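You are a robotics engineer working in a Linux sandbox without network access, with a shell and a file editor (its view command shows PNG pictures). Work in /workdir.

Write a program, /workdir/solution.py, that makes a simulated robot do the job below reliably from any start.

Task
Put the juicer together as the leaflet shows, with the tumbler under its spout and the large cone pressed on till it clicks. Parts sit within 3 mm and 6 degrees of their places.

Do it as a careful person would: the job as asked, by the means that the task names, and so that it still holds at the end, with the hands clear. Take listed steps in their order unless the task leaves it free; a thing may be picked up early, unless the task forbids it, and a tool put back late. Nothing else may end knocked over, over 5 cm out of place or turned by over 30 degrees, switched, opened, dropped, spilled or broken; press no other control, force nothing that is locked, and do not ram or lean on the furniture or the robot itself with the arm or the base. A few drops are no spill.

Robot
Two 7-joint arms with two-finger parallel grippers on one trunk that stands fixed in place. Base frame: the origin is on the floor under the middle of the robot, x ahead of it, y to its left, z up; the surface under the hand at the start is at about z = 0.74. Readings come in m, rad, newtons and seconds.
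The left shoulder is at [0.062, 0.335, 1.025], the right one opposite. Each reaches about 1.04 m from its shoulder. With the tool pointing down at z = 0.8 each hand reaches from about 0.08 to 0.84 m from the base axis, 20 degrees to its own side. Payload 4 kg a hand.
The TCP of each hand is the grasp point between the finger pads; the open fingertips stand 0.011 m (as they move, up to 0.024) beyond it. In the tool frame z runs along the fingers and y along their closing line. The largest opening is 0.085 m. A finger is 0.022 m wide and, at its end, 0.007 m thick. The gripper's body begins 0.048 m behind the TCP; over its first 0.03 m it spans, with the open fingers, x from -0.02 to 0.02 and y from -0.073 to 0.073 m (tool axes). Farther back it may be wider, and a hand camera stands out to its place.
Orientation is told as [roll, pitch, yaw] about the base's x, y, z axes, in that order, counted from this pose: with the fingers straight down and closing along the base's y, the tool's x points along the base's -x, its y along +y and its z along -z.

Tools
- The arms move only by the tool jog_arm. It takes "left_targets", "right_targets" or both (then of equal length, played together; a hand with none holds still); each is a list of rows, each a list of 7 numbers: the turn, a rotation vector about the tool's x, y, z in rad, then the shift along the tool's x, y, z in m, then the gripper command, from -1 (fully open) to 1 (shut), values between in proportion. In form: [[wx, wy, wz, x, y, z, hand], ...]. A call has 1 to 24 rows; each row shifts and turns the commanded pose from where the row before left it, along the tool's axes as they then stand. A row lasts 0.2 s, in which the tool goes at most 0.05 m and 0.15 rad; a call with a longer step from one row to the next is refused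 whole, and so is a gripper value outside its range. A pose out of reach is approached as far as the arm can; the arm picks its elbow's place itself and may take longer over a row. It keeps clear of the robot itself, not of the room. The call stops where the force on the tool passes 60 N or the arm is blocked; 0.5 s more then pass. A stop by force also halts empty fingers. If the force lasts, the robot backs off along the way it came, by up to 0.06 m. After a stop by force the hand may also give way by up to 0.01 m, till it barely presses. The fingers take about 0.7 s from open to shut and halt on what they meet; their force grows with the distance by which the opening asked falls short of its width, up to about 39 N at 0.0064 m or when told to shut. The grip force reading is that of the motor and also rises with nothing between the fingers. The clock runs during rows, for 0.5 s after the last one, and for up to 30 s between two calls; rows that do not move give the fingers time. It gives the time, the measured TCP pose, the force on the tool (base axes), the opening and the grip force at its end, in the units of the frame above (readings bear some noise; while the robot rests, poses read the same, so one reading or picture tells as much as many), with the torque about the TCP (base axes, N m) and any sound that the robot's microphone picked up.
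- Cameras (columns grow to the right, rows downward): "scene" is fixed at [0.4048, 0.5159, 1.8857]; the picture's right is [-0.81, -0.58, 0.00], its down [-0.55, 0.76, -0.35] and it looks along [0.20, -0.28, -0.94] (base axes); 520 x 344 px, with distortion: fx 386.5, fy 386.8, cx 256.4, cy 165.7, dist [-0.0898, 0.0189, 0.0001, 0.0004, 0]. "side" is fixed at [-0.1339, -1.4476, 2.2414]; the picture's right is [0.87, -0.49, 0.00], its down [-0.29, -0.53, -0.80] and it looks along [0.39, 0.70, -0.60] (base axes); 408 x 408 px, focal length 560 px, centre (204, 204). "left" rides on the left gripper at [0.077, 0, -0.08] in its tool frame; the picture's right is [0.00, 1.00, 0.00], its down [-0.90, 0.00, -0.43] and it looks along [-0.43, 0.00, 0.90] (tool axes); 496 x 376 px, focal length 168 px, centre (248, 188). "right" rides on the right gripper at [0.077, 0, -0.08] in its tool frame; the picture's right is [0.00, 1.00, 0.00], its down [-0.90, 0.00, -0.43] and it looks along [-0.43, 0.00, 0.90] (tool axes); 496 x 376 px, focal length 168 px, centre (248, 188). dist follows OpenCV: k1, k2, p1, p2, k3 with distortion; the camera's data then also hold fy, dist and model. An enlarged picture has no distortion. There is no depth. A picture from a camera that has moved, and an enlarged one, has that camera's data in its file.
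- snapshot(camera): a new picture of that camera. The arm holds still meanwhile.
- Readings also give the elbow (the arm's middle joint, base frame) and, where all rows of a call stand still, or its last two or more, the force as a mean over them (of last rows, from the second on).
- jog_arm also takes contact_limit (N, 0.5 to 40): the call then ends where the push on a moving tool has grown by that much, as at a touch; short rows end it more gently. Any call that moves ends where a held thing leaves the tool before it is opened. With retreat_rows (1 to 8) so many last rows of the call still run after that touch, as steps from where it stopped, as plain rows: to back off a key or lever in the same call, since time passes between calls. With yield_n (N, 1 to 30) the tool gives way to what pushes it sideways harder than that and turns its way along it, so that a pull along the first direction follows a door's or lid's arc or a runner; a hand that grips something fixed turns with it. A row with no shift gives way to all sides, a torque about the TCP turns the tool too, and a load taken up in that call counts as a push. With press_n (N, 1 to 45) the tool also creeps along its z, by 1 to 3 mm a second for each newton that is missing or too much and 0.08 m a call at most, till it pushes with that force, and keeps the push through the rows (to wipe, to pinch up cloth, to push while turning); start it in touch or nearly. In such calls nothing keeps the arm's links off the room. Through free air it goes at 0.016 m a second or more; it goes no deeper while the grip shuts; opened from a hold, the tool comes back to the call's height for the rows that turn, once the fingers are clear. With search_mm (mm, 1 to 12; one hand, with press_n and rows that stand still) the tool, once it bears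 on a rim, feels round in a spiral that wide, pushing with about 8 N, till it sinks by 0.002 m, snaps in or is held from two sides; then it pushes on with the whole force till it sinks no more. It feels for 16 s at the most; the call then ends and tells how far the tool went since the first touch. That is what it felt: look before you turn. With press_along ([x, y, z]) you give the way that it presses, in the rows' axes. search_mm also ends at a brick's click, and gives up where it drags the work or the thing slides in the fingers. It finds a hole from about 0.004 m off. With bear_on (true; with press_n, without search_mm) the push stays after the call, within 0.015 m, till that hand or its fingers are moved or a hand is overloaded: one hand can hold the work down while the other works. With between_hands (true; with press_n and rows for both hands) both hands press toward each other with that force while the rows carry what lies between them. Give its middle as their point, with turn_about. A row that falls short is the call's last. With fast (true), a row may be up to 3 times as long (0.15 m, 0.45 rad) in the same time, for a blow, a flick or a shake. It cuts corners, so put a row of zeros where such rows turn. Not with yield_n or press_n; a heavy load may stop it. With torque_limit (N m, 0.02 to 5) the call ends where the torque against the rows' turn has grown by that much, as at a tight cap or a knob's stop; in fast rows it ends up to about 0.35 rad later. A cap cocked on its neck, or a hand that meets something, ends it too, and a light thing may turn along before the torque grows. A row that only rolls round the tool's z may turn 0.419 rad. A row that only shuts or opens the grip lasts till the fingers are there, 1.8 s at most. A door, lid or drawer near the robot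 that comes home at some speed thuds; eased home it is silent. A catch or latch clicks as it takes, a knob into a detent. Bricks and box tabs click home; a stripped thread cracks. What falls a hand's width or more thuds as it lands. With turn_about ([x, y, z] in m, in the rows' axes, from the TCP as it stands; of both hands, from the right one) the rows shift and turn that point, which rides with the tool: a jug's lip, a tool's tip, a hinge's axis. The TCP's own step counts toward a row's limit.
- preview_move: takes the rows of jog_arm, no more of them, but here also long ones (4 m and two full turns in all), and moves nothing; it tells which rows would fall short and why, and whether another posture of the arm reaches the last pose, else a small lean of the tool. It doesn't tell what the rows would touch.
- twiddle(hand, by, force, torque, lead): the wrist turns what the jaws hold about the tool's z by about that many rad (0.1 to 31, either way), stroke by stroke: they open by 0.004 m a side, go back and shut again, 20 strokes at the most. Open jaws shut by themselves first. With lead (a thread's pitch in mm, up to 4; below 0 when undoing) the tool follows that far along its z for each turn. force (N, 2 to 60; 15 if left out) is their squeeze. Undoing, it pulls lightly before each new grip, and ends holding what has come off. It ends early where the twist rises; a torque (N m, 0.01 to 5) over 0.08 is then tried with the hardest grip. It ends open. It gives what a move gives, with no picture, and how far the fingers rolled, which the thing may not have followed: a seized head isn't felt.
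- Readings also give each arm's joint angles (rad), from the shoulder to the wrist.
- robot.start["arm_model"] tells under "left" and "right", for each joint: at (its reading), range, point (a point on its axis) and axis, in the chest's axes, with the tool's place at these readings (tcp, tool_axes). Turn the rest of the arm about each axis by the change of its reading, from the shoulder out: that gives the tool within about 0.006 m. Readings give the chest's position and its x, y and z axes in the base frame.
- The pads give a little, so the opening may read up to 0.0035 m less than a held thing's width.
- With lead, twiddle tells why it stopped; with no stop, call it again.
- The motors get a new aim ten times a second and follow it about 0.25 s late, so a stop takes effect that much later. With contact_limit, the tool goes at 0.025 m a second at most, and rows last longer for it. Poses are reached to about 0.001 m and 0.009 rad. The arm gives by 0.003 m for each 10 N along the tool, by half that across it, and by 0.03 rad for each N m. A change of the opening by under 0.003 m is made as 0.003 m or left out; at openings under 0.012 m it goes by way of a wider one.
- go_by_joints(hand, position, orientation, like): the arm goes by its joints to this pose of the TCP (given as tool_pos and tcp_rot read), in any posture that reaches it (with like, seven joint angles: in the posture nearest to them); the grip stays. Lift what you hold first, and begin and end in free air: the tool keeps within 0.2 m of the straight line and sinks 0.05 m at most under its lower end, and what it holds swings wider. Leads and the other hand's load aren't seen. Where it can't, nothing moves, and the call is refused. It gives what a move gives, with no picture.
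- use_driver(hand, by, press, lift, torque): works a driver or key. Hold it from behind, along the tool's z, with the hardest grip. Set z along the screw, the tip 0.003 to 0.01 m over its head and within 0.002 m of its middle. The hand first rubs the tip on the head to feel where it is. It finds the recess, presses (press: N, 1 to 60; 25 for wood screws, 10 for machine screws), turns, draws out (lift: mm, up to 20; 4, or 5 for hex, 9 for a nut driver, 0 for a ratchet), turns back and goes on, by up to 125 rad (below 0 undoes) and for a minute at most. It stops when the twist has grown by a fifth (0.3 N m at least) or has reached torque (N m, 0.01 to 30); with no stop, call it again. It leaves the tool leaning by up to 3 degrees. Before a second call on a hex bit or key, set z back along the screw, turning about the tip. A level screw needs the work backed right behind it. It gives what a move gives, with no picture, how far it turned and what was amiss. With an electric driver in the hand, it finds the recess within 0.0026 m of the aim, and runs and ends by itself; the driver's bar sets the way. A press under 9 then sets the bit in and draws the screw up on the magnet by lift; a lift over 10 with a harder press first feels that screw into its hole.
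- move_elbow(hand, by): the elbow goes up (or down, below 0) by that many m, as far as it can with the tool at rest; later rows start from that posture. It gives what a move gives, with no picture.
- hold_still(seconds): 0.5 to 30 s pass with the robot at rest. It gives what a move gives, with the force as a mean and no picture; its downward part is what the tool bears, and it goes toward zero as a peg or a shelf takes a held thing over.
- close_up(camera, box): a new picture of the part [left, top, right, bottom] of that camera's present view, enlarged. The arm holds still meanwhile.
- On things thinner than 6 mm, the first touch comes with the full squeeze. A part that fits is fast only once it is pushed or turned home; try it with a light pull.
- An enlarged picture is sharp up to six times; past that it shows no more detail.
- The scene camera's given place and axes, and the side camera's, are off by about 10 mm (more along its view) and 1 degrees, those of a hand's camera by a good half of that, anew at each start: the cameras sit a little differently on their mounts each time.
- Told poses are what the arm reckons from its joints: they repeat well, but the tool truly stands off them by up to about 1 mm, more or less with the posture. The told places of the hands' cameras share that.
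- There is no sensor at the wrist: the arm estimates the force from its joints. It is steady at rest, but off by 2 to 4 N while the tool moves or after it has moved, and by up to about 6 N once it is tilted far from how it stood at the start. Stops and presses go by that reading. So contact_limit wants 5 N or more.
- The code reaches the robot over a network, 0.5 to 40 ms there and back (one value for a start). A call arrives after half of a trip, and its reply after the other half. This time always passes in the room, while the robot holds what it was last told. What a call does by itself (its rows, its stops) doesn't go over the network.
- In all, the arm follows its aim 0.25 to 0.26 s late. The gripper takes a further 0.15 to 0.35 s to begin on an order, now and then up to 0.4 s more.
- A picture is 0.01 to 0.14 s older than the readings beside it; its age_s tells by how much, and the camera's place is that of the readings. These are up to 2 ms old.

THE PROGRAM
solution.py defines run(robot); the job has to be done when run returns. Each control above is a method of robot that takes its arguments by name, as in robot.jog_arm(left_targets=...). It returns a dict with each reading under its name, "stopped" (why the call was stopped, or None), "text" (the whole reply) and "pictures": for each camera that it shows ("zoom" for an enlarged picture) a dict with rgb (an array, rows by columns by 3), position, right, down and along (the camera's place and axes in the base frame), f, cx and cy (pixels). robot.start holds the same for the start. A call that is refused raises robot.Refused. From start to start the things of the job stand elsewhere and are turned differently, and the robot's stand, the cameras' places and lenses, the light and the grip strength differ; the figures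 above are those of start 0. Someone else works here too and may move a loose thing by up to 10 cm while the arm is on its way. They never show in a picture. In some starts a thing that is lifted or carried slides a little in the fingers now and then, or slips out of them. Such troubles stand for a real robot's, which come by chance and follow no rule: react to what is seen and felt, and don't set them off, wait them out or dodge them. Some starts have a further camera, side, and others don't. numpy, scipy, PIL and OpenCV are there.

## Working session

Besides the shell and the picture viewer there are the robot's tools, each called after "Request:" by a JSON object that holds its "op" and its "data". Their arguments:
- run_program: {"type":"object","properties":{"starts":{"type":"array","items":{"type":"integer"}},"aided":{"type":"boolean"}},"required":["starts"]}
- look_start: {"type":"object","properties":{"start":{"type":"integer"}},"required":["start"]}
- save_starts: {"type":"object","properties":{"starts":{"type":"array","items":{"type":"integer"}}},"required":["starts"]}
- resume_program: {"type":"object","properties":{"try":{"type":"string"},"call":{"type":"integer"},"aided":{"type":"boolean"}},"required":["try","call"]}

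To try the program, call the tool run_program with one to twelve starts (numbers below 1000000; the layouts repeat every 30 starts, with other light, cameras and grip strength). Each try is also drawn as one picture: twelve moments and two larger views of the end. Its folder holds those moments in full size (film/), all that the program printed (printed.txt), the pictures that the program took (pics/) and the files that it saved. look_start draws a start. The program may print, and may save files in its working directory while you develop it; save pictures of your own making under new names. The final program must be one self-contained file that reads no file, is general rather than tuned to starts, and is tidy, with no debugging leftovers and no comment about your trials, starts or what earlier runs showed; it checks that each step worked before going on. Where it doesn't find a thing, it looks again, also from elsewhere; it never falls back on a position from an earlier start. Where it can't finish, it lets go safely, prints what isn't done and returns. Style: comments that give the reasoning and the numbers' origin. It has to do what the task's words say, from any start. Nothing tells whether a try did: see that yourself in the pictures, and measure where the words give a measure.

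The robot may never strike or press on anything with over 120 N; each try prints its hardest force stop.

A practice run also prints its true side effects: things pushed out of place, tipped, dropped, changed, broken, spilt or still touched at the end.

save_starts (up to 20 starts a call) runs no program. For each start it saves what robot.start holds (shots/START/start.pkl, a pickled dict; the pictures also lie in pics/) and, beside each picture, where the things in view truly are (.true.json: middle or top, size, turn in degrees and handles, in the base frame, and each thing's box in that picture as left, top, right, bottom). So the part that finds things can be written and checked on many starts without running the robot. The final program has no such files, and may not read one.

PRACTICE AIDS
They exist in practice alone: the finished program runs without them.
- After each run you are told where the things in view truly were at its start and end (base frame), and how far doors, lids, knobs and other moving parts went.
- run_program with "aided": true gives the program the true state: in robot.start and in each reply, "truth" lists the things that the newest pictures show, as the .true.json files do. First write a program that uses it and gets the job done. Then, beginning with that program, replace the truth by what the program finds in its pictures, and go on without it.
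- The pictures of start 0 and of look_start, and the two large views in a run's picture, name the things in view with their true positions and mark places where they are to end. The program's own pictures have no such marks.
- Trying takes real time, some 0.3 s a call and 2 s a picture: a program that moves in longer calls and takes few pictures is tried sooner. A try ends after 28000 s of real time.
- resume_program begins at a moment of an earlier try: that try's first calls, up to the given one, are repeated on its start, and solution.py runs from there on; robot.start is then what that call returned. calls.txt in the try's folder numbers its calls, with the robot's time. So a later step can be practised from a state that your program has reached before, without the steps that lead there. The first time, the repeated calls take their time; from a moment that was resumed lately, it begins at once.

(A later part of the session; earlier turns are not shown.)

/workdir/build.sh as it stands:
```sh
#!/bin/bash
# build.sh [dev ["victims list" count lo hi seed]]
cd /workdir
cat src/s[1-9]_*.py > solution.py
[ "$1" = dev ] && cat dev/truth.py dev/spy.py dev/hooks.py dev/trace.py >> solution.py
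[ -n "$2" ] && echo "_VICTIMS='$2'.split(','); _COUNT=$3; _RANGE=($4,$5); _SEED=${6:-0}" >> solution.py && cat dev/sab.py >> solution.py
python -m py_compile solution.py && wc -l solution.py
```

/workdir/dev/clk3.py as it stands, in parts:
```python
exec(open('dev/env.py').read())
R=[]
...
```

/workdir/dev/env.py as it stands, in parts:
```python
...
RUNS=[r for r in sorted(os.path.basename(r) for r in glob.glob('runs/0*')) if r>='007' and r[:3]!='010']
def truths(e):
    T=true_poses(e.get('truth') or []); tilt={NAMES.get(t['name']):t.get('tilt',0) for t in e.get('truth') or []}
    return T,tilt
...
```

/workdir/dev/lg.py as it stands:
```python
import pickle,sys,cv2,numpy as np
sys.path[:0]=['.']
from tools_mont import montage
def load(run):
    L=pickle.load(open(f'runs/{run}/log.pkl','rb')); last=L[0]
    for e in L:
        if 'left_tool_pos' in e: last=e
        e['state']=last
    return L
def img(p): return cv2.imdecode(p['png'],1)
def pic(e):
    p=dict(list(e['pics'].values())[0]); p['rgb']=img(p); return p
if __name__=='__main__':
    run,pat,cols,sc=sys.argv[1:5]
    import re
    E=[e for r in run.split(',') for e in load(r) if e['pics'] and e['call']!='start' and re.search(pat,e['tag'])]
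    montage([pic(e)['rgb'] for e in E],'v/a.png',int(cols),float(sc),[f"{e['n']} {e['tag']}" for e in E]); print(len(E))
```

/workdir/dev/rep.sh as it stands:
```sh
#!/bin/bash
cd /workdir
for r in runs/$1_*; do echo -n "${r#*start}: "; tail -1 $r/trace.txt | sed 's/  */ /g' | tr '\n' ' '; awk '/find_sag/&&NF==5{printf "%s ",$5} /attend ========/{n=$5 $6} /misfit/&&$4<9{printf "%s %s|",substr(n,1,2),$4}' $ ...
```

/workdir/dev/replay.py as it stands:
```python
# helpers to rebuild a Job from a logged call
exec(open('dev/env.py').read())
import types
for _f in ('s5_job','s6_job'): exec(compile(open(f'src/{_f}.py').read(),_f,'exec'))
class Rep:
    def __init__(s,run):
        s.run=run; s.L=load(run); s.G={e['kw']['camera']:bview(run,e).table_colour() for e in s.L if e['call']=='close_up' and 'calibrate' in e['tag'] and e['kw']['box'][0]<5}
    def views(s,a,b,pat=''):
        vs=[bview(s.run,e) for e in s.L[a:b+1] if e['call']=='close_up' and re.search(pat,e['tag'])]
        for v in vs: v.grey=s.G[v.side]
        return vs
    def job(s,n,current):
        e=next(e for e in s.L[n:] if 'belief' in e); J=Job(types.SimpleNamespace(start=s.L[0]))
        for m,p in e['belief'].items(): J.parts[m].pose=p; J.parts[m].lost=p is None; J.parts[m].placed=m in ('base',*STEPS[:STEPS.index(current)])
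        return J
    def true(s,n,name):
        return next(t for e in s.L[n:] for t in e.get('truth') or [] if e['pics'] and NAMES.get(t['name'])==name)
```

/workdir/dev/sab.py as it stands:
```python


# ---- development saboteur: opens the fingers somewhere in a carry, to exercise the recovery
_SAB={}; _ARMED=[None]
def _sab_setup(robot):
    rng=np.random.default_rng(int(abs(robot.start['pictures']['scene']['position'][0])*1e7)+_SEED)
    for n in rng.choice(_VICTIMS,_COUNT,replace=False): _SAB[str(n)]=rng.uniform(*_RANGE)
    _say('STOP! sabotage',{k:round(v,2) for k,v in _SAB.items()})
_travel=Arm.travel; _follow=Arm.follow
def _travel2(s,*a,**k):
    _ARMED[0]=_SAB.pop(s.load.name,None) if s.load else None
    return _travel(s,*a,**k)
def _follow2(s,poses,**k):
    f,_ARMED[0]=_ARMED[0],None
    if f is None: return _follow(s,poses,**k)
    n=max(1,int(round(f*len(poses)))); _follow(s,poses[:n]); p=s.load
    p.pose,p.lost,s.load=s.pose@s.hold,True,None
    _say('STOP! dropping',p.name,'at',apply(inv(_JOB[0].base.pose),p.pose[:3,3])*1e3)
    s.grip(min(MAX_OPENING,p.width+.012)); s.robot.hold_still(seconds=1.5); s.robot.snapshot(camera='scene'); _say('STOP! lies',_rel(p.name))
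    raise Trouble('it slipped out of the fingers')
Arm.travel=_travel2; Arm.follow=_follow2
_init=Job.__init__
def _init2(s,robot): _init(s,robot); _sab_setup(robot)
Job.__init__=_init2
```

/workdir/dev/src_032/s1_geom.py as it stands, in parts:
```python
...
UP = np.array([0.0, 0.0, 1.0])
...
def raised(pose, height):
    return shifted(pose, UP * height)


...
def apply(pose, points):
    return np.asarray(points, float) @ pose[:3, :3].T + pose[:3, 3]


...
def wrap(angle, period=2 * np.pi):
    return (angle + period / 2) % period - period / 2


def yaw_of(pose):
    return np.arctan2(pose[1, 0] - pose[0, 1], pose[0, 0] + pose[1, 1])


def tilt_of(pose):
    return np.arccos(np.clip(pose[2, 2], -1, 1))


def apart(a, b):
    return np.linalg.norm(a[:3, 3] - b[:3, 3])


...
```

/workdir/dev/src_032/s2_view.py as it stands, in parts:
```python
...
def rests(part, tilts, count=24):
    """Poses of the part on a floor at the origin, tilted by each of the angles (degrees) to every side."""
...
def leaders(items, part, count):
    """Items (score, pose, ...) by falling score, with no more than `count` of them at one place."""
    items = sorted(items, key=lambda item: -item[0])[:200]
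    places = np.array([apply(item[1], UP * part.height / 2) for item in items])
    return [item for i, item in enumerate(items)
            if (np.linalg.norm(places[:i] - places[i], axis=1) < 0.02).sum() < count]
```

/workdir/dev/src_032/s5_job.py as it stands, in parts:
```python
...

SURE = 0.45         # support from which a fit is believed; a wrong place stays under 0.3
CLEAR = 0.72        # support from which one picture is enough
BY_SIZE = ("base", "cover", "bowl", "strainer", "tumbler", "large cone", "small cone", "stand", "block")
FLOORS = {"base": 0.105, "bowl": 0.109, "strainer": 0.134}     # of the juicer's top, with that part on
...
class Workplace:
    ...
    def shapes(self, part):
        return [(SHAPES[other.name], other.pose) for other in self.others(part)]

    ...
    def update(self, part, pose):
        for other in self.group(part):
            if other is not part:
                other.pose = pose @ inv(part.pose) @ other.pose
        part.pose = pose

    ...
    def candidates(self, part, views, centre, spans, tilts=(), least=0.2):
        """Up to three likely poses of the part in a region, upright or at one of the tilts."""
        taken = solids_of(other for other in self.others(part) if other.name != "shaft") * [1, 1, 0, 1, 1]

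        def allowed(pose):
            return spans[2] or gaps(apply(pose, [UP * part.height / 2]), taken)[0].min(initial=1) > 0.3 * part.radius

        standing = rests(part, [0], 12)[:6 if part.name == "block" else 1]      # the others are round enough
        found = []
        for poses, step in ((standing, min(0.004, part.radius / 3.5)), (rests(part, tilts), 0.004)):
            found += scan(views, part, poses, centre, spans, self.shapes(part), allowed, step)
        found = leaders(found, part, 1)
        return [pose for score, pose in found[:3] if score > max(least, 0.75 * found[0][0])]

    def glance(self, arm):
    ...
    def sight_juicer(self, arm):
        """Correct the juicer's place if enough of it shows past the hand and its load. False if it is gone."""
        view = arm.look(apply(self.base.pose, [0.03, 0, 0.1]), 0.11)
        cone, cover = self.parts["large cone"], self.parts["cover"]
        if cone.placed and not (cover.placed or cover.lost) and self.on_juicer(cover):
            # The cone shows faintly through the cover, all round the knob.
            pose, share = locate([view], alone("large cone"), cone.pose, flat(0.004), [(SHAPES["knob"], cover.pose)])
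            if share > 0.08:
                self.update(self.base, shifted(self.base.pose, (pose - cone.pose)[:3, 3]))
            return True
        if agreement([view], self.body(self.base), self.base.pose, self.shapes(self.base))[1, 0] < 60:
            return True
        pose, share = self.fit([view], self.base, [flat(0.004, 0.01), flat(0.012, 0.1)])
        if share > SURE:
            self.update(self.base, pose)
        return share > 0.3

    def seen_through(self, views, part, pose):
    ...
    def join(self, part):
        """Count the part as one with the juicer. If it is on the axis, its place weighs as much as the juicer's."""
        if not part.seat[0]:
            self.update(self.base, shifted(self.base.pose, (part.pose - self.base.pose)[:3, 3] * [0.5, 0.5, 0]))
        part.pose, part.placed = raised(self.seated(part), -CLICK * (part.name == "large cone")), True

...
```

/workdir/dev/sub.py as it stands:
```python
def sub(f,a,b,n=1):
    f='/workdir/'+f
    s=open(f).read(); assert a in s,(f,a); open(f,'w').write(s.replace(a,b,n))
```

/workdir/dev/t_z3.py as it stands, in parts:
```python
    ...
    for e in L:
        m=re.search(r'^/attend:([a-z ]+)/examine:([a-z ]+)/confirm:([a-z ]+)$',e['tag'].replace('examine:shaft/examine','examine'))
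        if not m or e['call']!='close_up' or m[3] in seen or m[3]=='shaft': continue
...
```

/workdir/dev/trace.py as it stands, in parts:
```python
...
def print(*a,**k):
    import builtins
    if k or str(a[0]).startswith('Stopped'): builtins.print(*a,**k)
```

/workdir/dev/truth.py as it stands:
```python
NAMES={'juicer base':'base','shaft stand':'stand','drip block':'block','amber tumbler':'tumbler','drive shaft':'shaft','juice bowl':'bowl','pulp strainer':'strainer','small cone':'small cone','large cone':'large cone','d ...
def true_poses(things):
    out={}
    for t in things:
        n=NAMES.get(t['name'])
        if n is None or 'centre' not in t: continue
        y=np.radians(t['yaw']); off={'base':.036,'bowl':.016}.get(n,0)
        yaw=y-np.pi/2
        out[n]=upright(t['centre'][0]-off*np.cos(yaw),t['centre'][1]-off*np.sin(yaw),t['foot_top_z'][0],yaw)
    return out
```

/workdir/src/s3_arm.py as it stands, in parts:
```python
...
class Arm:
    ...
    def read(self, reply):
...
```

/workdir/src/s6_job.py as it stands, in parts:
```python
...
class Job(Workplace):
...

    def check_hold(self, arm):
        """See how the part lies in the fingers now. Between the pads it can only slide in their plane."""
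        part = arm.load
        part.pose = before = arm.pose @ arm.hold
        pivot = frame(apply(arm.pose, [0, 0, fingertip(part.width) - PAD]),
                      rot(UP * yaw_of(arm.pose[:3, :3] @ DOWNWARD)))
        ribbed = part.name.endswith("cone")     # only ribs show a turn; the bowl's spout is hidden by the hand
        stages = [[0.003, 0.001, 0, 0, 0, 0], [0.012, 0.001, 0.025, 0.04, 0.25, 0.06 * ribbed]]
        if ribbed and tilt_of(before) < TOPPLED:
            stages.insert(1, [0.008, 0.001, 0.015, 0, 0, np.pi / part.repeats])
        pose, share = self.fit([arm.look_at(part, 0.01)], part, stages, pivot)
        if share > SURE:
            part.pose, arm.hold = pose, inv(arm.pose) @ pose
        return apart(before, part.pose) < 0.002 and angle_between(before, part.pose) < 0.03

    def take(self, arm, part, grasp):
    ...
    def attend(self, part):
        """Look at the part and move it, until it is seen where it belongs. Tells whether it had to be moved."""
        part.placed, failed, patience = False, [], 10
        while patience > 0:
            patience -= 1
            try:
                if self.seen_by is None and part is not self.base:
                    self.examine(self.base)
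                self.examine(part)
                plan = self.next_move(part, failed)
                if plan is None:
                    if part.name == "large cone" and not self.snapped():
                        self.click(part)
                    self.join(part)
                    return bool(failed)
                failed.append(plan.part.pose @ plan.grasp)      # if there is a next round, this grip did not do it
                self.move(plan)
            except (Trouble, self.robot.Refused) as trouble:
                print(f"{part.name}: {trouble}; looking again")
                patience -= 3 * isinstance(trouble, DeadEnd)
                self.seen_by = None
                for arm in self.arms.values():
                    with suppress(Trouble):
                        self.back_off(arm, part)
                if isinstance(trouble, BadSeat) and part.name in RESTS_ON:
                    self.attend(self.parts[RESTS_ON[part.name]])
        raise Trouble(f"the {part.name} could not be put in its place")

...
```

```bash
cd /workdir && cat > dev/t_search2.py <<'EOF'
exec(open('dev/replay.py').read())
runs=[r for r in RUNS if re.search(sys.argv[1],r) and os.path.exists(f'runs/{r}/log.pkl') and 'look_round' in open(f'runs/{r}/trace.txt').read()]
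_scan=scan; SC=[]
def scan(*a):
    r=_scan(*a); SC.append(r); return r
for run in runs[int(sys.argv[2])::2]:
    R=Rep(run); seen=set()
    for m in re.finditer(r'(\d+) +\S+ +look_round \[ *(\S+) +(\S+) +(\S+)\] 0.2',open(f'runs/{run}/trace.txt').read()):
        n=int(m[1]); G=[e for e in R.L[n:n+14] if e['call']=='close_up' and 'look_round' in e['tag']][:3]
        if not G: continue
        cur=G[0]['tag'].split('/')[1].split(':')[1] if 'attend' in G[0]['tag'] else 'block'
        if cur=='base': cur='block'
        T,tilt=truths(G[0]); views=None; mid={NAMES.get(t['name']):np.array(t['centre']) for t in G[0]['truth']}
        centre=np.array([float(x) for x in m.groups()[1:]])/1e3
        for name in ('block','tumbler','small cone','large cone','shaft'):
            if name not in T or mid[name][2]>.776 or np.hypot(*(mid[name][:2]-centre[:2]))>.19: continue
            key=(name,round(tilt[name]/20),*np.round(mid[name][:2]/.02))
            if key in seen: continue
            seen.add(key)
            J=R.job(G[0]['n'],cur); p=J.parts[name]
            if p.placed: continue
            views=views or R.views(G[0]['n'],G[-1]['n'],'look_round')
            p.lost=True; SC.clear(); J.candidates(p,views,centre,(.2,.2,0),p.topples)
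            def at(rs): return next((f'{s:.2f}@{np.degrees(tilt_of(q)):.0f}' for s,q in rs if np.hypot(*(apply(q,UP*p.height/2)-mid[name])[:2])<.025),'-')
            print(name.split()[0],tilt[name],'up',at(SC[0]),'lying',at(SC[1]),run[:3],run[9:],flush=True)
EOF
export OMP_NUM_THREADS=1 OPENBLAS_NUM_THREADS=1; (timeout 570 python dev/t_search2.py '^0(2[1-9]|3)' 0 > /tmp/a.txt 2>&1 &  timeout 570 python dev/t_search2.py '^0(2[1-9]|3)' 1 > /tmp/b.txt 2>&1; wait); cat /tmp/a.txt /tmp/b.txt | sort -k1,1 -k2,2n | awk '{k=$1" "$2; if(k!=p) printf "\n%s: ",k; p=k; sub(/@0$/,"",$4); printf "%s/%s ",$4,$6}'
```

```text
block 0: -/- 0.47/0.39@180 0.55/0.54@180 0.55/0.57@180 0.60/0.60@180 0.61/0.52@180 0.62/0.57@180 0.64/0.61@180 0.65/0.50@180 0.66/0.58@180 0.68/0.61@180 0.68/0.64@180 0.70/0.58@180 0.72/0.67@180 0.72/0.69@180 0.75/0.65@180 0.76/0.64@180 
block 11: -/- 
block 15: 0.50/0.46@180 
block 90: 0.18/0.65@90 0.18/0.73@90 
block 180: 0.17/- 0.30/0.60@180 0.30/0.61@180 0.31/0.64@180 
large 0: 0.39/0.39@115 0.41/0.44@115 0.43/0.45@115 0.44/0.34@115 0.44/0.43@115 0.45/0.35@115 0.45/0.45@115 0.47/0.34@115 0.48/0.47@115 0.52/0.47@115 0.52/0.47@115 0.53/0.45@115 0.54/0.48@115 0.56/0.33@115 0.59/0.41@115 0.59/0.47@115 0.62/0.40@115 0.62/0.42@115 0.63/0.38@115 0.68/0.39@115 
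large 115: 0.14/0.50@115 0.17/0.85@115 0.18/0.75@115 0.18/0.84@115 0.20/0.68@115 0.20/0.71@115 0.20/0.75@115 0.21/0.58@115 0.22/0.63@115 0.22/0.69@115 0.22/0.79@115 0.29/0.74@115 
shaft 0: 0.41/- 0.41/0.20@90 0.42/- 
shaft 90: -/- -/0.42@90 -/0.47@90 -/0.49@90 -/0.49@90 0.09/0.53@90 0.10/0.47@90 0.10/0.51@90 0.11/0.58@90 0.13/0.55@90 0.14/0.48@90 
small 0: 0.42/0.38@102 0.48/0.46@102 0.49/0.59@102 0.56/0.51@102 0.61/0.55@102 0.61/0.55@102 0.61/0.61@102 0.62/0.47@102 0.63/0.59@102 0.64/0.54@102 0.66/0.56@102 0.67/0.61@102 0.70/0.61@102 0.71/0.64@102 0.72/0.55@102 0.73/0.60@102 0.73/0.61@102 
small 102: 0.14/0.49@102 0.17/0.63@102 0.25/0.57@102 0.36/0.84@102 
tumbler 0: 0.55/0.23@87 0.56/0.28@87 0.60/0.32@87 0.66/0.32@87 0.68/0.36@87 0.68/0.46@87 0.69/0.38@87 0.70/0.34@87 0.70/0.39@87 0.75/0.41@87 0.75/0.44@87 0.75/0.48@87 
tumbler 87: 0.08/0.64@87 0.11/0.73@87 0.12/0.73@87 0.17/0.83@87 0.17/0.85@87 0.18/0.85@87 0.19/0.83@87 
```

```bash
cd /workdir && python - <<'EOF'
exec(open('dev/sub.py').read())
sub('src/s5_job.py','''        found = []
        for poses, step in ((standing, min(0.004, part.radius / 3.5)), (rests(part, tilts), 0.004)):
            found += scan(views, part, poses, centre, spans, self.shapes(part), allowed, step)
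        found = leaders(found, part, 1)
        return [pose for score, pose in found[:3] if score > max(least, 0.75 * found[0][0])]
''','''        # Some lying pose nearly always suits a standing part's outline too, whereas the converse scores half at most.
        found, favour = [], 1 if spans[2] else 1.5
        for poses, step, weight in ((standing, min(0.004, part.radius / 3.5), favour), (rests(part, tilts), 0.004, 1)):
            found += [(weight * score, pose, score)
                      for score, pose in scan(views, part, poses, centre, spans, self.shapes(part), allowed, step)]
        found = leaders(found, part, 1)
        least = max([least] + [0.75 * score for *_, score in found])
        return [pose for _, pose, score in found if score > least][:3]
''')
sub('src/s6_job.py','''        part.placed, failed, patience = False, [], 10
''','''        part.placed, failed, patience = False, [], 16
''')
sub('src/s6_job.py','''patience -= 3 * isinstance''','''patience -= 5 * isinstance''')
sub('src/s5_job.py','''        if share > SURE:
            self.update(part, pose)
        return share > SURE
''','''        if share > SURE:
            self.update(part, pose)
        return share > GONE
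''')
sub('src/s5_job.py','''SURE = 0.45         # support from which a fit is believed; a wrong place stays under 0.3
''','''SURE = 0.45         # support from which a fit is believed
GONE = 0.35         # support that a place stays under when the part is no longer there
''')
EOF
awk 'length>120{print FILENAME": "FNR}' src/*.py; grep -n "024_start70" -r /dev/null; sed -n '/^ 2[6-9][0-9] /p;/^ 3[0-3][0-9] /p' runs/024_start70/trace.txt | sed 's/  */ /g' | cut -c1-120 | tail -22;  grep -H "fit sight_juicer1" runs/0[23]*/trace.txt | sed 's/  */ /g' | awk '$7<0.45' | grep -v "runs/020" | sed 's/runs\///; s/\/trace.txt//; s/fit sight_juicer1//' | cut -c1-90
```

```text
 298 538.3 STOP stopped in row 15 (left hand): the held thing left the tool; the commanded pose is now the measured one
 298 538.3 TROUBLE in seat it slipped out of the fingers
 301 542.3 examine base
 303 544.6 fit confirm1 base 0.78 tilt 0.0/0 err [-0.5 0.8 -0.0] yaw 0.4 moved [0.0 0.3 0.0]
 303 544.6 examine strainer
 303 544.6 look_round [687.1 -61.4 740.0] 0.2
 310 559.6 candidates strainer 1 z0 tilt 0.0/0 err [-0.9 0.1 0.0]
 313 573.1 fit confirm1 strainer 0.12 tilt 0.0/0 err [54.0 4.4 0.0] moved [-12.1 11.3 0.0]
 315 577.6 fit confirm2 strainer 0.08 tilt 0.0/0 err [59.5 -3.2 0.0] moved [-6.6 3.7 0.0]
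 315 577.6 look_round [675.4 119.6 873.0] 0.11
 321 590.1 candidates strainer 1 .56 z0.024 tilt 5.1/0 err [ 53.6 183.9 119.3]
 323 621.8 fit sight_juicer1 base 0.80 tilt 0.0/0 err [-0.9 0.6 -0.0] yaw 0.5 moved [-0.3 -0.2 0.0]
 324 621.8 fit confirm1 strainer 0.50 tilt 5.1/0 err [ 53.4 184.0 119.3] moved [-0.1 0.1 0.0]
 326 626.6 fit confirm2 strainer 0.65 tilt 4.2/0 err [ 54.3 185.9 122.4] moved [-0.9 0.4 3.1]
 328 631.7 fit confirm3 strainer 0.49 tilt 5.1/0 err [ 52.8 184.6 119.3] moved [-0.5 0.7 0.0]
 328 631.7 misfit 2.37 TRUE rel [ 40.8 188.8 0.0] yaw 138 tilt 0
 328 631.7 take left lean 0/4
 331 642.5 fit measure1 strainer 0.43 tilt 5.1/0 err [ 55.1 186.9 119.3] moved [2.3 2.3 0.0]
 332 642.5 TROUBLE in take it is no longer where it was
 335 646.6 examine base
 339 656.4 fit confirm1 base 0.70 tilt 0.0/0 err [-0.3 0.5 -0.0] yaw 0.5 moved [ 0.5 -0.1 0.0]
 339 656.4 examine strainer
021_start38: 53 116.2  base 0.05 tilt 0.0/0 err [-35.8 74.2 -0.0] yaw 7.3 moved [-9.8 -6.8
024_start62: 952 1694.3  base 0.40 tilt 0.0/0 err [ 0.1 -0.2 -0.0] yaw -1.5 moved [0.3 0.2
028_start150: 298 488.8  base 0.15 tilt 0.0/0 err [ 16.8 -36.1 0.0] yaw -0.3 moved [-8.9 8
029_start166: 437 755.9  base 0.35 tilt 0.0/0 err [-0.2 -2.7 0.0] yaw -0.2 moved [-0.5 -1.
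```

```bash
cd /workdir && python - <<'EOF'
exec(open('dev/sub.py').read())
sub('src/s5_job.py','GONE = 0.35 ','GONE = 0.33 ')
sub('src/s5_job.py','        return share > 0.3\n','        return share > GONE\n')
EOF
cat > dev/t_moved2.py <<'EOF'
exec(open('dev/env.py').read())
from collections import Counter
C=Counter(); N=0
for run in [r for r in RUNS if re.search(sys.argv[1],r) and os.path.exists(f'runs/{r}/log.pkl')]:
    L=load(run); prev={}; touched=set(); N+=1
    for e in L:
        if 'check_hold' in e['tag']: touched.add(e['tag'].split(':')[-1])
        if not e['pics']: continue
        for t in e.get('truth') or []:
            n=NAMES.get(t['name'],t['name']); c=np.array(t.get('centre',[0,0,0]))
            if n in prev and n not in touched and np.linalg.norm(c-prev[n])>.012:
                print(run[:3],run[9:],n,round(np.linalg.norm(c-prev[n])*1e3),'t',round(e['state']['t']),e['tag'].replace('/attend:','').replace('examine','ex').replace('confirm','cf')[:44]); C[n]+=1; touched.add(n)
            prev[n]=c
print(N,C)
EOF
python dev/t_moved2.py '^0(21|22|25|26|27|3)'
```

```text
021 32 cover 58 t 486 shaft/ex:shaft/cf:shaft
021 37 base 29 t 136 base/ex:base/cf:base
021 38 base 86 t 100 block/ex:block/cf:block
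021 38 leaflet 19 t 716 shaft/ex:shaft/cf:shaft
021 39 base 105 t 569 shaft/ex:base/cf:base
022 63 bowl 83 t 253 bowl/take:bowl/measure:bowl
022 67 base 38 t 130 base/ex:base/cf:base
022 74 strainer 64 t 447 strainer/ex:base/cf:base
022 79 tumbler 73 t 123 block/take:block/measure:block
025 101 base 79 t 102 block/ex:block/cf:block
025 94 block 83 t 113 block/take:block/measure:block
025 97 base 36 t 131 base/ex:base/cf:base
025 98 cover 55 t 493 cover/take:cover/measure:cover
026 121 base 91 t 97 block/ex:block/cf:block
026 125 strainer 70 t 794 strainer/ex:base/cf:base
027 127 base 39 t 134 base/ex:base/cf:base
027 134 tumbler 78 t 164 tumbler/ex:tumbler/cf:tumbler
030 167 base 92 t 107 block/ex:block/cf:block
030 169 tumbler 92 t 161 tumbler/ex:tumbler/cf:tumbler
030 182 cover 50 t 757 cover/ex:cover/cf:cover
030 187 base 38 t 134 base/ex:base/cf:base
030 188 block 51 t 121 block/take:block/measure:block
031 192 base 70 t 111 block/ex:block/cf:block
031 193 bowl 62 t 278 bowl/take:bowl/measure:bowl
031 194 base 54 t 116 block/ex:block/cf:block
031 198 base 73 t 111 block/ex:block/cf:block
033 23 block 15 t 119 block/take:block/measure:block
033 53 tumbler 59 t 157 tumbler/take:tumbler/measure:tumbler
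033 54 base 77 t 109 block/ex:block/cf:block
033 56 base 69 t 119 base/take:base/measure:base
035 192 block 52 t 123 block/take:block/measure:block
035 54 bowl 63 t 261 bowl/ex:bowl/cf:bowl
035 56 base 40 t 130 base/ex:base/cf:base
035 58 bowl 79 t 311 bowl/take:bowl/measure:bowl
102 Counter({'base': 16, 'bowl': 4, 'tumbler': 4, 'block': 4, 'cover': 3, 'strainer': 2, 'leaflet': 1})
```

```bash
cd /workdir && export OMP_NUM_THREADS=1 OPENBLAS_NUM_THREADS=1; timeout 500 python dev/t_search.py '024_start70|025_start96|029_start163|035_start192' 0 & timeout 500 python dev/t_search.py '024_start70|025_start96|029_start163|035_start192' 1; wait; ./build.sh dev
```

```text
[(('block', 'first'), 1), (('cover', 'first'), 1), (('large cone', 'first'), 1), (('small cone', 'first'), 1), (('strainer', 'first'), 1)]
[(('block', 'first'), 2), (('small cone', 'first'), 2), (('tumbler', 'first'), 1)]
1875 solution.py
```

Request:
{"op": "run_program", "data": {"starts": [192,212,213,214,215,216,217,218,219,220,221,222], "aided": true}}

```text
start 192: the program ran to its end; ended at 668 s after 403 calls; force stops 0; side effects: none; picture: runs/036_start192/film.png
truly, at the start (base frame, m): juicer base middle [0.469, 0.124, 0.8], turned -109.0 degrees; drip block middle [0.623, 0.391, 0.748], turned 121.0 degrees; amber tumbler middle [0.57, -0.111, 0.774], turned -89.0 degrees; drive shaft middle [0.563, -0.305, 0.777], turned -84.0 degrees; juice bowl middle [0.726, 0.172, 0.764], turned -118.0 degrees; pulp strainer middle [0.721, -0.292, 0.76], turned 145.0 degrees; small cone middle [0.533, 0.365, 0.764], turned -89.0 degrees; dust cover middle [0.766, 0.398, 0.78], turned -81.0 degrees; large cone middle [0.407, -0.349, 0.771], turned -154.0 degrees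; shaft stand middle [0.563, -0.305, 0.749], turned -84.0 degrees
truly, at the end (base frame, m): juicer base middle [0.469, 0.124, 0.8], turned -109.0 degrees; drip block middle [0.4, 0.148, 0.762], turned 71.0 degrees; amber tumbler middle [0.399, 0.149, 0.804], turned -58.0 degrees; drive shaft middle [0.503, 0.113, 0.878], turned -48.0 degrees; juice bowl middle [0.489, 0.117, 0.869], turned -109.0 degrees; pulp strainer middle [0.503, 0.112, 0.89], turned -173.0 degrees; small cone middle [0.504, 0.113, 0.9], turned -108.0 degrees; dust cover middle [0.503, 0.112, 0.936], turned -115.0 degrees; large cone middle [0.504, 0.113, 0.907], turned -34.0 degrees; shaft stand middle [0.563, -0.305, 0.749], turned -84.0 degrees

start 212: the program ran to its end; ended at 671 s after 424 calls; force stops 0; side effects: none; picture: runs/036_start212/film.png
truly, at the start (base frame, m): juicer base middle [0.671, 0.075, 0.8], turned -95.0 degrees; drip block middle [0.49, -0.015, 0.748], turned 29.0 degrees; amber tumbler middle [0.574, -0.263, 0.774], turned -75.0 degrees; drive shaft middle [0.468, -0.165, 0.777], turned -101.0 degrees; juice bowl middle [0.735, 0.264, 0.764], turned -118.0 degrees; pulp strainer middle [0.717, -0.096, 0.76], turned -93.0 degrees; small cone middle [0.412, 0.292, 0.764], turned -115.0 degrees; dust cover middle [0.747, 0.469, 0.78], turned -35.0 degrees; large cone middle [0.7, -0.254, 0.771], turned 33.0 degrees; shaft stand middle [0.468, -0.165, 0.749], turned -101.0 degrees
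truly, at the end (base frame, m): juicer base middle [0.671, 0.075, 0.8], turned -95.0 degrees; drip block middle [0.597, 0.081, 0.762], turned -94.0 degrees; amber tumbler middle [0.597, 0.082, 0.804], turned -34.0 degrees; drive shaft middle [0.707, 0.072, 0.878], turned -94.0 degrees; juice bowl middle [0.69, 0.074, 0.869], turned -94.0 degrees; pulp strainer middle [0.707, 0.072, 0.89], turned -83.0 degrees; small cone middle [0.707, 0.072, 0.9], turned -34.0 degrees; dust cover middle [0.707, 0.072, 0.936], turned -70.0 degrees; large cone middle [0.707, 0.072, 0.907], turned 98.0 degrees

start 213: the program ran to its end; ended at 533 s after 360 calls; force stops 0; side effects: none; picture: runs/036_start213/film.png
truly, at the start (base frame, m): juicer base middle [0.637, 0.071, 0.8], turned -84.0 degrees; drip block middle [0.412, 0.211, 0.748], turned -5.0 degrees; amber tumbler middle [0.522, 0.183, 0.774], turned -80.0 degrees; drive shaft middle [0.491, -0.056, 0.777], turned -85.0 degrees; juice bowl middle [0.686, 0.284, 0.764], turned -109.0 degrees; pulp strainer middle [0.802, -0.114, 0.76], turned -113.0 degrees; small cone middle [0.408, 0.315, 0.764], turned 86.0 degrees; dust cover middle [0.683, 0.463, 0.78], turned -92.0 degrees; large cone middle [0.645, -0.248, 0.771], turned 86.0 degrees; shaft stand middle [0.491, -0.056, 0.749], turned -85.0 degrees
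truly, at the end (base frame, m): juicer base middle [0.637, 0.071, 0.8], turned -84.0 degrees; drip block middle [0.564, 0.063, 0.762], turned -84.0 degrees; amber tumbler middle [0.564, 0.062, 0.804], turned -89.0 degrees; drive shaft middle [0.673, 0.076, 0.878], turned -83.0 degrees; juice bowl middle [0.658, 0.073, 0.869], turned -83.0 degrees; pulp strainer middle [0.674, 0.076, 0.89], turned -91.0 degrees; small cone middle [0.673, 0.076, 0.9], turned 158.0 degrees; dust cover middle [0.674, 0.076, 0.936], turned -130.0 degrees; large cone middle [0.673, 0.076, 0.907], turned 68.0 degrees

start 214: the program ran to its end; ended at 555 s after 360 calls; force stops 0; side effects: none; picture: runs/036_start214/film.png
truly, at the start (base frame, m): juicer base middle [0.622, -0.004, 0.8], turned -93.0 degrees; drip block middle [0.429, 0.0, 0.748], turned -79.0 degrees; amber tumbler middle [0.602, -0.164, 0.774], turned -102.0 degrees; drive shaft middle [0.612, -0.325, 0.777], turned -94.0 degrees; juice bowl middle [0.692, 0.183, 0.764], turned -120.0 degrees; pulp strainer middle [0.744, -0.191, 0.76], turned -12.0 degrees; small cone middle [0.434, 0.227, 0.764], turned -104.0 degrees; dust cover middle [0.687, 0.392, 0.78], turned 24.0 degrees; large cone middle [0.44, -0.209, 0.771], turned -162.0 degrees; shaft stand middle [0.612, -0.325, 0.749], turned -94.0 degrees
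truly, at the end (base frame, m): juicer base middle [0.622, -0.004, 0.8], turned -93.0 degrees; drip block middle [0.548, 0.0, 0.762], turned 87.0 degrees; amber tumbler middle [0.548, 0.0, 0.804], turned -90.0 degrees; drive shaft middle [0.658, -0.006, 0.878], turned -94.0 degrees; juice bowl middle [0.642, -0.006, 0.869], turned -93.0 degrees; pulp strainer middle [0.658, -0.006, 0.89], turned -2.0 degrees; small cone middle [0.658, -0.006, 0.9], turned -154.0 degrees; dust cover middle [0.659, -0.006, 0.936], turned -25.0 degrees; large cone middle [0.658, -0.006, 0.907], turned -140.0 degrees; shaft stand middle [0.612, -0.325, 0.749], turned -94.0 degrees

start 215: the program ran to its end; ended at 680 s after 460 calls; force stops 0; side effects: none; picture: runs/036_start215/film.png
truly, at the start (base frame, m): juicer base middle [0.681, 0.086, 0.8], turned -76.0 degrees; drip block middle [0.463, 0.199, 0.748], turned -14.0 degrees; amber tumbler middle [0.411, 0.023, 0.774], turned 50.0 degrees; drive shaft middle [0.506, -0.15, 0.777], turned -66.0 degrees; juice bowl middle [0.603, 0.287, 0.764], turned -95.0 degrees; pulp strainer middle [0.724, -0.13, 0.76], turned -100.0 degrees; small cone middle [0.429, 0.333, 0.764], turned -4.0 degrees; dust cover middle [0.563, 0.459, 0.78], turned -74.0 degrees; large cone middle [0.538, -0.331, 0.771], turned 22.0 degrees; shaft stand middle [0.506, -0.15, 0.749], turned -66.0 degrees
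truly, at the end (base frame, m): juicer base middle [0.681, 0.086, 0.8], turned -76.0 degrees; drip block middle [0.61, 0.069, 0.762], turned -76.0 degrees; amber tumbler middle [0.61, 0.069, 0.804], turned 63.0 degrees; drive shaft middle [0.716, 0.095, 0.878], turned -16.0 degrees; juice bowl middle [0.701, 0.092, 0.869], turned -76.0 degrees; pulp strainer middle [0.716, 0.095, 0.89], turned -86.0 degrees; small cone middle [0.717, 0.095, 0.9], turned -16.0 degrees; dust cover middle [0.716, 0.095, 0.936], turned -150.0 degrees; large cone middle [0.717, 0.095, 0.907], turned 179.0 degrees

start 216: the program ran to its end; ended at 610 s after 407 calls; force stops 0; side effects: none; picture: runs/036_start216/film.png
truly, at the start (base frame, m): juicer base middle [0.718, 0.098, 0.8], turned -84.0 degrees; drip block middle [0.536, 0.134, 0.748], turned -159.0 degrees; amber tumbler middle [0.567, -0.281, 0.774], turned -25.0 degrees; drive shaft middle [0.625, -0.165, 0.777], turned -75.0 degrees; juice bowl middle [0.752, 0.301, 0.764], turned -107.0 degrees; pulp strainer middle [0.864, -0.1, 0.76], turned -59.0 degrees; small cone middle [0.535, 0.253, 0.764], turned -129.0 degrees; dust cover middle [0.509, 0.445, 0.78], turned -168.0 degrees; large cone middle [0.681, -0.045, 0.771], turned 12.0 degrees; shaft stand middle [0.625, -0.165, 0.749], turned -75.0 degrees
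truly, at the end (base frame, m): juicer base middle [0.718, 0.098, 0.8], turned -84.0 degrees; drip block middle [0.644, 0.089, 0.762], turned 97.0 degrees; amber tumbler middle [0.644, 0.089, 0.804], turned 41.0 degrees; drive shaft middle [0.754, 0.102, 0.878], turned -24.0 degrees; juice bowl middle [0.738, 0.099, 0.869], turned -84.0 degrees; pulp strainer middle [0.753, 0.1, 0.89], turned -39.0 degrees; small cone middle [0.754, 0.101, 0.9], turned -84.0 degrees; dust cover middle [0.753, 0.101, 0.936], turned -147.0 degrees; large cone middle [0.754, 0.101, 0.907], turned 21.0 degrees

start 217: the program ran to its end; ended at 598 s after 382 calls; force stops 0; side effects: none; picture: runs/036_start217/film.png
truly, at the start (base frame, m): juicer base middle [0.635, 0.012, 0.8], turned -89.0 degrees; drip block middle [0.488, -0.141, 0.748], turned 83.0 degrees; amber tumbler middle [0.377, -0.208, 0.774], turned -152.0 degrees; drive shaft middle [0.537, -0.219, 0.777], turned -102.0 degrees; juice bowl middle [0.657, 0.223, 0.764], turned -98.0 degrees; pulp strainer middle [0.863, -0.103, 0.76], turned -83.0 degrees; small cone middle [0.79, 0.035, 0.764], turned -79.0 degrees; dust cover middle [0.616, 0.426, 0.78], turned -128.0 degrees; large cone middle [0.643, -0.292, 0.771], turned -40.0 degrees; shaft stand middle [0.537, -0.219, 0.749], turned -102.0 degrees
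truly, at the end (base frame, m): juicer base middle [0.596, 0.012, 0.8], turned -88.0 degrees; drip block middle [0.523, 0.01, 0.762], turned 92.0 degrees; amber tumbler middle [0.523, 0.011, 0.804], turned -120.0 degrees; drive shaft middle [0.632, 0.014, 0.878], turned -88.0 degrees; juice bowl middle [0.617, 0.013, 0.869], turned -89.0 degrees; pulp strainer middle [0.633, 0.013, 0.89], turned -66.0 degrees; small cone middle [0.633, 0.013, 0.9], turned -87.0 degrees; dust cover middle [0.632, 0.014, 0.936], turned -158.0 degrees; large cone middle [0.633, 0.013, 0.907], turned -14.0 degrees; shaft stand middle [0.537, -0.219, 0.749], turned -102.0 degrees

start 218: the program ran to its end; ended at 671 s after 424 calls; force stops 0; side effects: none; picture: runs/036_start218/film.png
truly, at the start (base frame, m): juicer base middle [0.683, 0.139, 0.8], turned -88.0 degrees; drip block middle [0.433, 0.408, 0.748], turned 3.0 degrees; amber tumbler middle [0.536, -0.212, 0.774], turned 105.0 degrees; drive shaft middle [0.587, -0.027, 0.777], turned -88.0 degrees; juice bowl middle [0.701, 0.325, 0.764], turned -111.0 degrees; pulp strainer middle [0.786, -0.123, 0.76], turned 57.0 degrees; small cone middle [0.452, 0.164, 0.764], turned -18.0 degrees; dust cover middle [0.686, 0.549, 0.78], turned 173.0 degrees; large cone middle [0.73, -0.334, 0.771], turned 122.0 degrees; shaft stand middle [0.587, -0.027, 0.749], turned -88.0 degrees
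truly, at the end (base frame, m): juicer base middle [0.682, 0.14, 0.8], turned -88.0 degrees; drip block middle [0.607, 0.139, 0.762], turned -88.0 degrees; amber tumbler middle [0.608, 0.138, 0.804], turned 137.0 degrees; drive shaft middle [0.718, 0.141, 0.878], turned -88.0 degrees; juice bowl middle [0.703, 0.14, 0.869], turned -88.0 degrees; pulp strainer middle [0.718, 0.14, 0.89], turned 74.0 degrees; small cone middle [0.718, 0.14, 0.9], turned -88.0 degrees; dust cover middle [0.719, 0.14, 0.936], turned 145.0 degrees; large cone middle [0.718, 0.14, 0.907], turned -133.0 degrees

start 219: the program ran to its end; ended at 560 s after 378 calls; force stops 0; side effects: none; picture: runs/036_start219/film.png
truly, at the start (base frame, m): juicer base middle [0.609, 0.11, 0.8], turned -92.0 degrees; drip block middle [0.47, 0.245, 0.748], turned -57.0 degrees; amber tumbler middle [0.784, 0.133, 0.774], turned 26.0 degrees; drive shaft middle [0.63, -0.077, 0.777], turned -85.0 degrees; juice bowl middle [0.694, 0.297, 0.764], turned -114.0 degrees; pulp strainer middle [0.773, -0.132, 0.76], turned -82.0 degrees; small cone middle [0.442, 0.388, 0.764], turned 31.0 degrees; dust cover middle [0.631, 0.538, 0.78], turned -178.0 degrees; large cone middle [0.459, -0.145, 0.771], turned -73.0 degrees; shaft stand middle [0.63, -0.077, 0.749], turned -85.0 degrees
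truly, at the end (base frame, m): juicer base middle [0.609, 0.11, 0.8], turned -92.0 degrees; drip block middle [0.535, 0.111, 0.762], turned -92.0 degrees; amber tumbler middle [0.535, 0.112, 0.804], turned 54.0 degrees; drive shaft middle [0.645, 0.108, 0.878], turned -92.0 degrees; juice bowl middle [0.628, 0.109, 0.869], turned -92.0 degrees; pulp strainer middle [0.644, 0.108, 0.89], turned -52.0 degrees; small cone middle [0.646, 0.108, 0.9], turned 27.0 degrees; dust cover middle [0.645, 0.108, 0.936], turned 136.0 degrees; large cone middle [0.646, 0.108, 0.907], turned -47.0 degrees

start 220: the program ran to its end; ended at 543 s after 367 calls; force stops 0; side effects: none; picture: runs/036_start220/film.png
truly, at the start (base frame, m): juicer base middle [0.64, 0.121, 0.8], turned -94.0 degrees; drip block middle [0.395, 0.303, 0.748], turned -81.0 degrees; amber tumbler middle [0.719, -0.303, 0.774], turned -108.0 degrees; drive shaft middle [0.409, 0.006, 0.777], turned -132.0 degrees; juice bowl middle [0.688, 0.324, 0.764], turned -111.0 degrees; pulp strainer middle [0.723, -0.124, 0.76], turned 29.0 degrees; small cone middle [0.427, 0.393, 0.764], turned 131.0 degrees; dust cover middle [0.687, 0.56, 0.78], turned -93.0 degrees; large cone middle [0.407, -0.18, 0.771], turned 158.0 degrees; shaft stand middle [0.409, 0.006, 0.749], turned -132.0 degrees
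truly, at the end (base frame, m): juicer base middle [0.64, 0.121, 0.8], turned -94.0 degrees; drip block middle [0.565, 0.126, 0.762], turned -94.0 degrees; amber tumbler middle [0.566, 0.126, 0.804], turned -67.0 degrees; drive shaft middle [0.676, 0.119, 0.878], turned -94.0 degrees; juice bowl middle [0.659, 0.12, 0.869], turned -94.0 degrees; pulp strainer middle [0.676, 0.118, 0.89], turned 39.0 degrees; small cone middle [0.676, 0.119, 0.9], turned -153.0 degrees; dust cover middle [0.676, 0.117, 0.936], turned -126.0 degrees; large cone middle [0.676, 0.119, 0.907], turned -167.0 degrees

start 221: the program ran to its end; ended at 499 s after 343 calls; force stops 0; side effects: none; picture: runs/036_start221/film.png
truly, at the start (base frame, m): juicer base middle [0.648, 0.09, 0.8], turned -89.0 degrees; drip block middle [0.466, 0.177, 0.748], turned 118.0 degrees; amber tumbler middle [0.365, 0.07, 0.774], turned -140.0 degrees; drive shaft middle [0.521, -0.15, 0.777], turned -110.0 degrees; juice bowl middle [0.7, 0.278, 0.764], turned -111.0 degrees; pulp strainer middle [0.7, -0.108, 0.76], turned -98.0 degrees; small cone middle [0.428, 0.371, 0.764], turned -82.0 degrees; dust cover middle [0.623, 0.561, 0.78], turned -73.0 degrees; large cone middle [0.486, -0.242, 0.771], turned -174.0 degrees; shaft stand middle [0.521, -0.15, 0.749], turned -110.0 degrees
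truly, at the end (base frame, m): juicer base middle [0.648, 0.09, 0.8], turned -89.0 degrees; drip block middle [0.575, 0.088, 0.762], turned 91.0 degrees; amber tumbler middle [0.574, 0.089, 0.804], turned -124.0 degrees; drive shaft middle [0.684, 0.091, 0.878], turned -89.0 degrees; juice bowl middle [0.669, 0.091, 0.869], turned -89.0 degrees; pulp strainer middle [0.684, 0.092, 0.89], turned -81.0 degrees; small cone middle [0.685, 0.091, 0.9], turned 151.0 degrees; dust cover middle [0.684, 0.092, 0.936], turned -116.0 degrees; large cone middle [0.685, 0.091, 0.907], turned -149.0 degrees

start 222: the program ran to its end; ended at 652 s after 400 calls; force stops 0; side effects: none; picture: runs/036_start222/film.png
truly, at the start (base frame, m): juicer base middle [0.469, 0.124, 0.8], turned -109.0 degrees; drip block middle [0.622, 0.391, 0.748], turned 121.0 degrees; amber tumbler middle [0.571, -0.111, 0.774], turned -89.0 degrees; drive shaft middle [0.563, -0.305, 0.777], turned -84.0 degrees; juice bowl middle [0.726, 0.172, 0.764], turned -118.0 degrees; pulp strainer middle [0.721, -0.292, 0.76], turned 145.0 degrees; small cone middle [0.533, 0.365, 0.764], turned -89.0 degrees; dust cover middle [0.766, 0.399, 0.78], turned -81.0 degrees; large cone middle [0.408, -0.348, 0.771], turned -154.0 degrees; shaft stand middle [0.563, -0.305, 0.749], turned -84.0 degrees
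truly, at the end (base frame, m): juicer base middle [0.469, 0.124, 0.8], turned -109.0 degrees; drip block middle [0.399, 0.149, 0.762], turned 71.0 degrees; amber tumbler middle [0.399, 0.149, 0.804], turned -63.0 degrees; drive shaft middle [0.503, 0.113, 0.878], turned -53.0 degrees; juice bowl middle [0.488, 0.118, 0.869], turned -108.0 degrees; pulp strainer middle [0.503, 0.113, 0.89], turned -174.0 degrees; small cone middle [0.503, 0.113, 0.9], turned -117.0 degrees; dust cover middle [0.503, 0.113, 0.936], turned -115.0 degrees; large cone middle [0.503, 0.113, 0.907], turned -33.0 degrees; shaft stand middle [0.563, -0.305, 0.749], turned -84.0 degrees
```

```bash
cd /workdir && ./build.sh >/dev/null; dev/rep.sh 036 | sed 's/real.*cpu [0-9]* [-0-9.]* [-0-9.]*//' | cut -c1-120; python dev/t_moved2.py '^036'; for s in 192 222; do grep -E "misfit.*TRUE" runs/036_start$s/trace.txt | sed 's/  */ /g' | sed -n '3p;6p'; done
```

```text
192:  403 668.3 END OK 1.2  bl 0.13|tu 0.18|sh 0.07|bo 0.16|st 0.10|sm 0.12|la 0.02|co 0.28|tu 0.52|
 53 127.0 TROUBLE in take it is not between the fingers
212:  424 670.8 END OK 1.4  bl 0.04|tu 0.30|sh 0.05|bo 0.14|st 0.12|sm 0.12|la 0.06|co 0.01|tu 0.32|
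 62 134.5 TROUBLE in seat it slipped out of the fingers
213:  360 532.9 END OK 1.7  bl 0.16|tu 0.22|sh 0.09|bo 0.13|st 0.07|sm 0.19|la 0.13|co 0.22|tu 0.26|
214:  360 554.5 END OK 1.1  bl 0.05|tu 0.15|sh 0.12|bo 0.09|st 0.10|sm 0.10|la 0.10|co 0.14|tu 0.11|
215:  460 680.0 END OK 1.3  bl 0.13|tu 0.20|sh 0.02|bo 0.04|st 0.09|sm 0.13|la 0.11|co 0.14|tu 0.16|
 137 234.9 STOP stopped in row 3 (left hand): it sank and bears again, or is held from two sides; the commande
 227 347.9 TROUBLE in seat it slipped out of the fingers
 321 477.6 TROUBLE in seat it slipped out of the fingers
216:  407 610.0 END OK 1.9  bl 0.22|tu 0.08|sh 0.07|bo 0.07|st 0.17|sm 0.22|la 0.26|co 0.39|tu 0.30|
217:  382 597.4 END OK 1.8  bl 0.11|tu 0.51|sh 0.09|bo 0.13|st 0.12|sm 0.29|la 0.13|co 0.22|tu 0.30|
218:  424 670.6 END OK 1.9  bl 0.40|tu 0.07|sh 0.08|bo 0.14|st 0.06|sm 0.19|la 0.06|co 0.35|tu 0.06|
 207 347.3 TROUBLE in seat it slipped out of the fingers
219:  378 559.8 END OK 1.6  bl 0.45|tu 0.15|sh 0.06|bo 0.11|st 0.08|sm 0.21|la 0.16|co 0.40|tu 0.12|
220:  367 542.5 END OK 1.5  bl 0.34|tu 0.10|sh 0.07|bo 0.05|st 0.06|sm 0.05|la 0.01|co 0.49|tu 0.33|
221:  343 499.1 END OK 1.4  bl 0.15|tu 0.16|sh 0.15|bo 0.12|st 0.09|sm 0.12|la 0.05|co 0.43|tu 0.06|
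222:  400 652.2 END OK 0.9  bl 0.19|tu 0.14|sh 0.15|bo 0.31|st 0.08|sm 0.12|la 0.11|co 0.18|tu 0.16|
036 192 block 30 t 127 block/take:block/measure:block
036 212 tumbler 62 t 238 tumbler/ex:tumbler/cf:tumbler
036 216 cover 85 t 502 cover/ex:cover/cf:cover
036 217 base 39 t 137 base/ex:base/cf:base
036 222 cover 82 t 560 cover/ex:cover/cf:cover
12 Counter({'cover': 2, 'block': 1, 'tumbler': 1, 'base': 1})
 195 340.1 misfit 0.07 TRUE rel [ -0.1 0.3 105.0] yaw 61 tilt 0
 299 504.9 misfit 0.12 TRUE rel [ -0.1 0.3 136.0] yaw 0 tilt 0
 172 299.7 misfit 0.15 TRUE rel [ -0.1 0.3 105.0] yaw 60 tilt 0
 279 456.1 misfit 0.12 TRUE rel [ 0.3 -0.7 136.0] yaw 0 tilt 0
```

```bash
cd /workdir && cat > dev/t_yaw.py <<'EOF'
exec(open('dev/env.py').read())
A=[]
for run in [r for r in RUNS if re.search(sys.argv[1],r) and os.path.exists(f'runs/{r}/log.pkl')]:
    L=load(run); hist=[]
    for e in L:
        if not e['pics']: continue
        T,_=truths(e)
        if not all(n in T for n in ('base','shaft','small cone')) or apart(T['small cone'],raised(T['base'],.136))>.004: continue
        y=[round(wrap(np.degrees(yaw_of(T[n])-yaw_of(T['base'])),60)) for n in ('shaft','small cone')]
        if not hist or hist[-1][1]!=y: hist.append((e['n'],y,e['tag'].replace('/attend:','')[:24]))
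    if hist:
        A.append(hist[-1][1])
        if max(map(abs,hist[-1][1]))>=5: print(run,' '.join(f'{n}:{y}{t[:16]}' for n,y,t in hist[:1]+hist[-2:]))
A=np.abs(A); print(len(A),np.bincount(A[:,0]),np.bincount(A[:,1]))
EOF
python dev/t_yaw.py '^0(25|26|27|3)'
```

```text
036_start222 276:[0, 0]small cone/seat: 276:[0, 0]small cone/seat: 312:[-4, -8]large cone/seat:
88 [52 28  6  1  1] [42 29  9  5  2  0  0  0  1]
```

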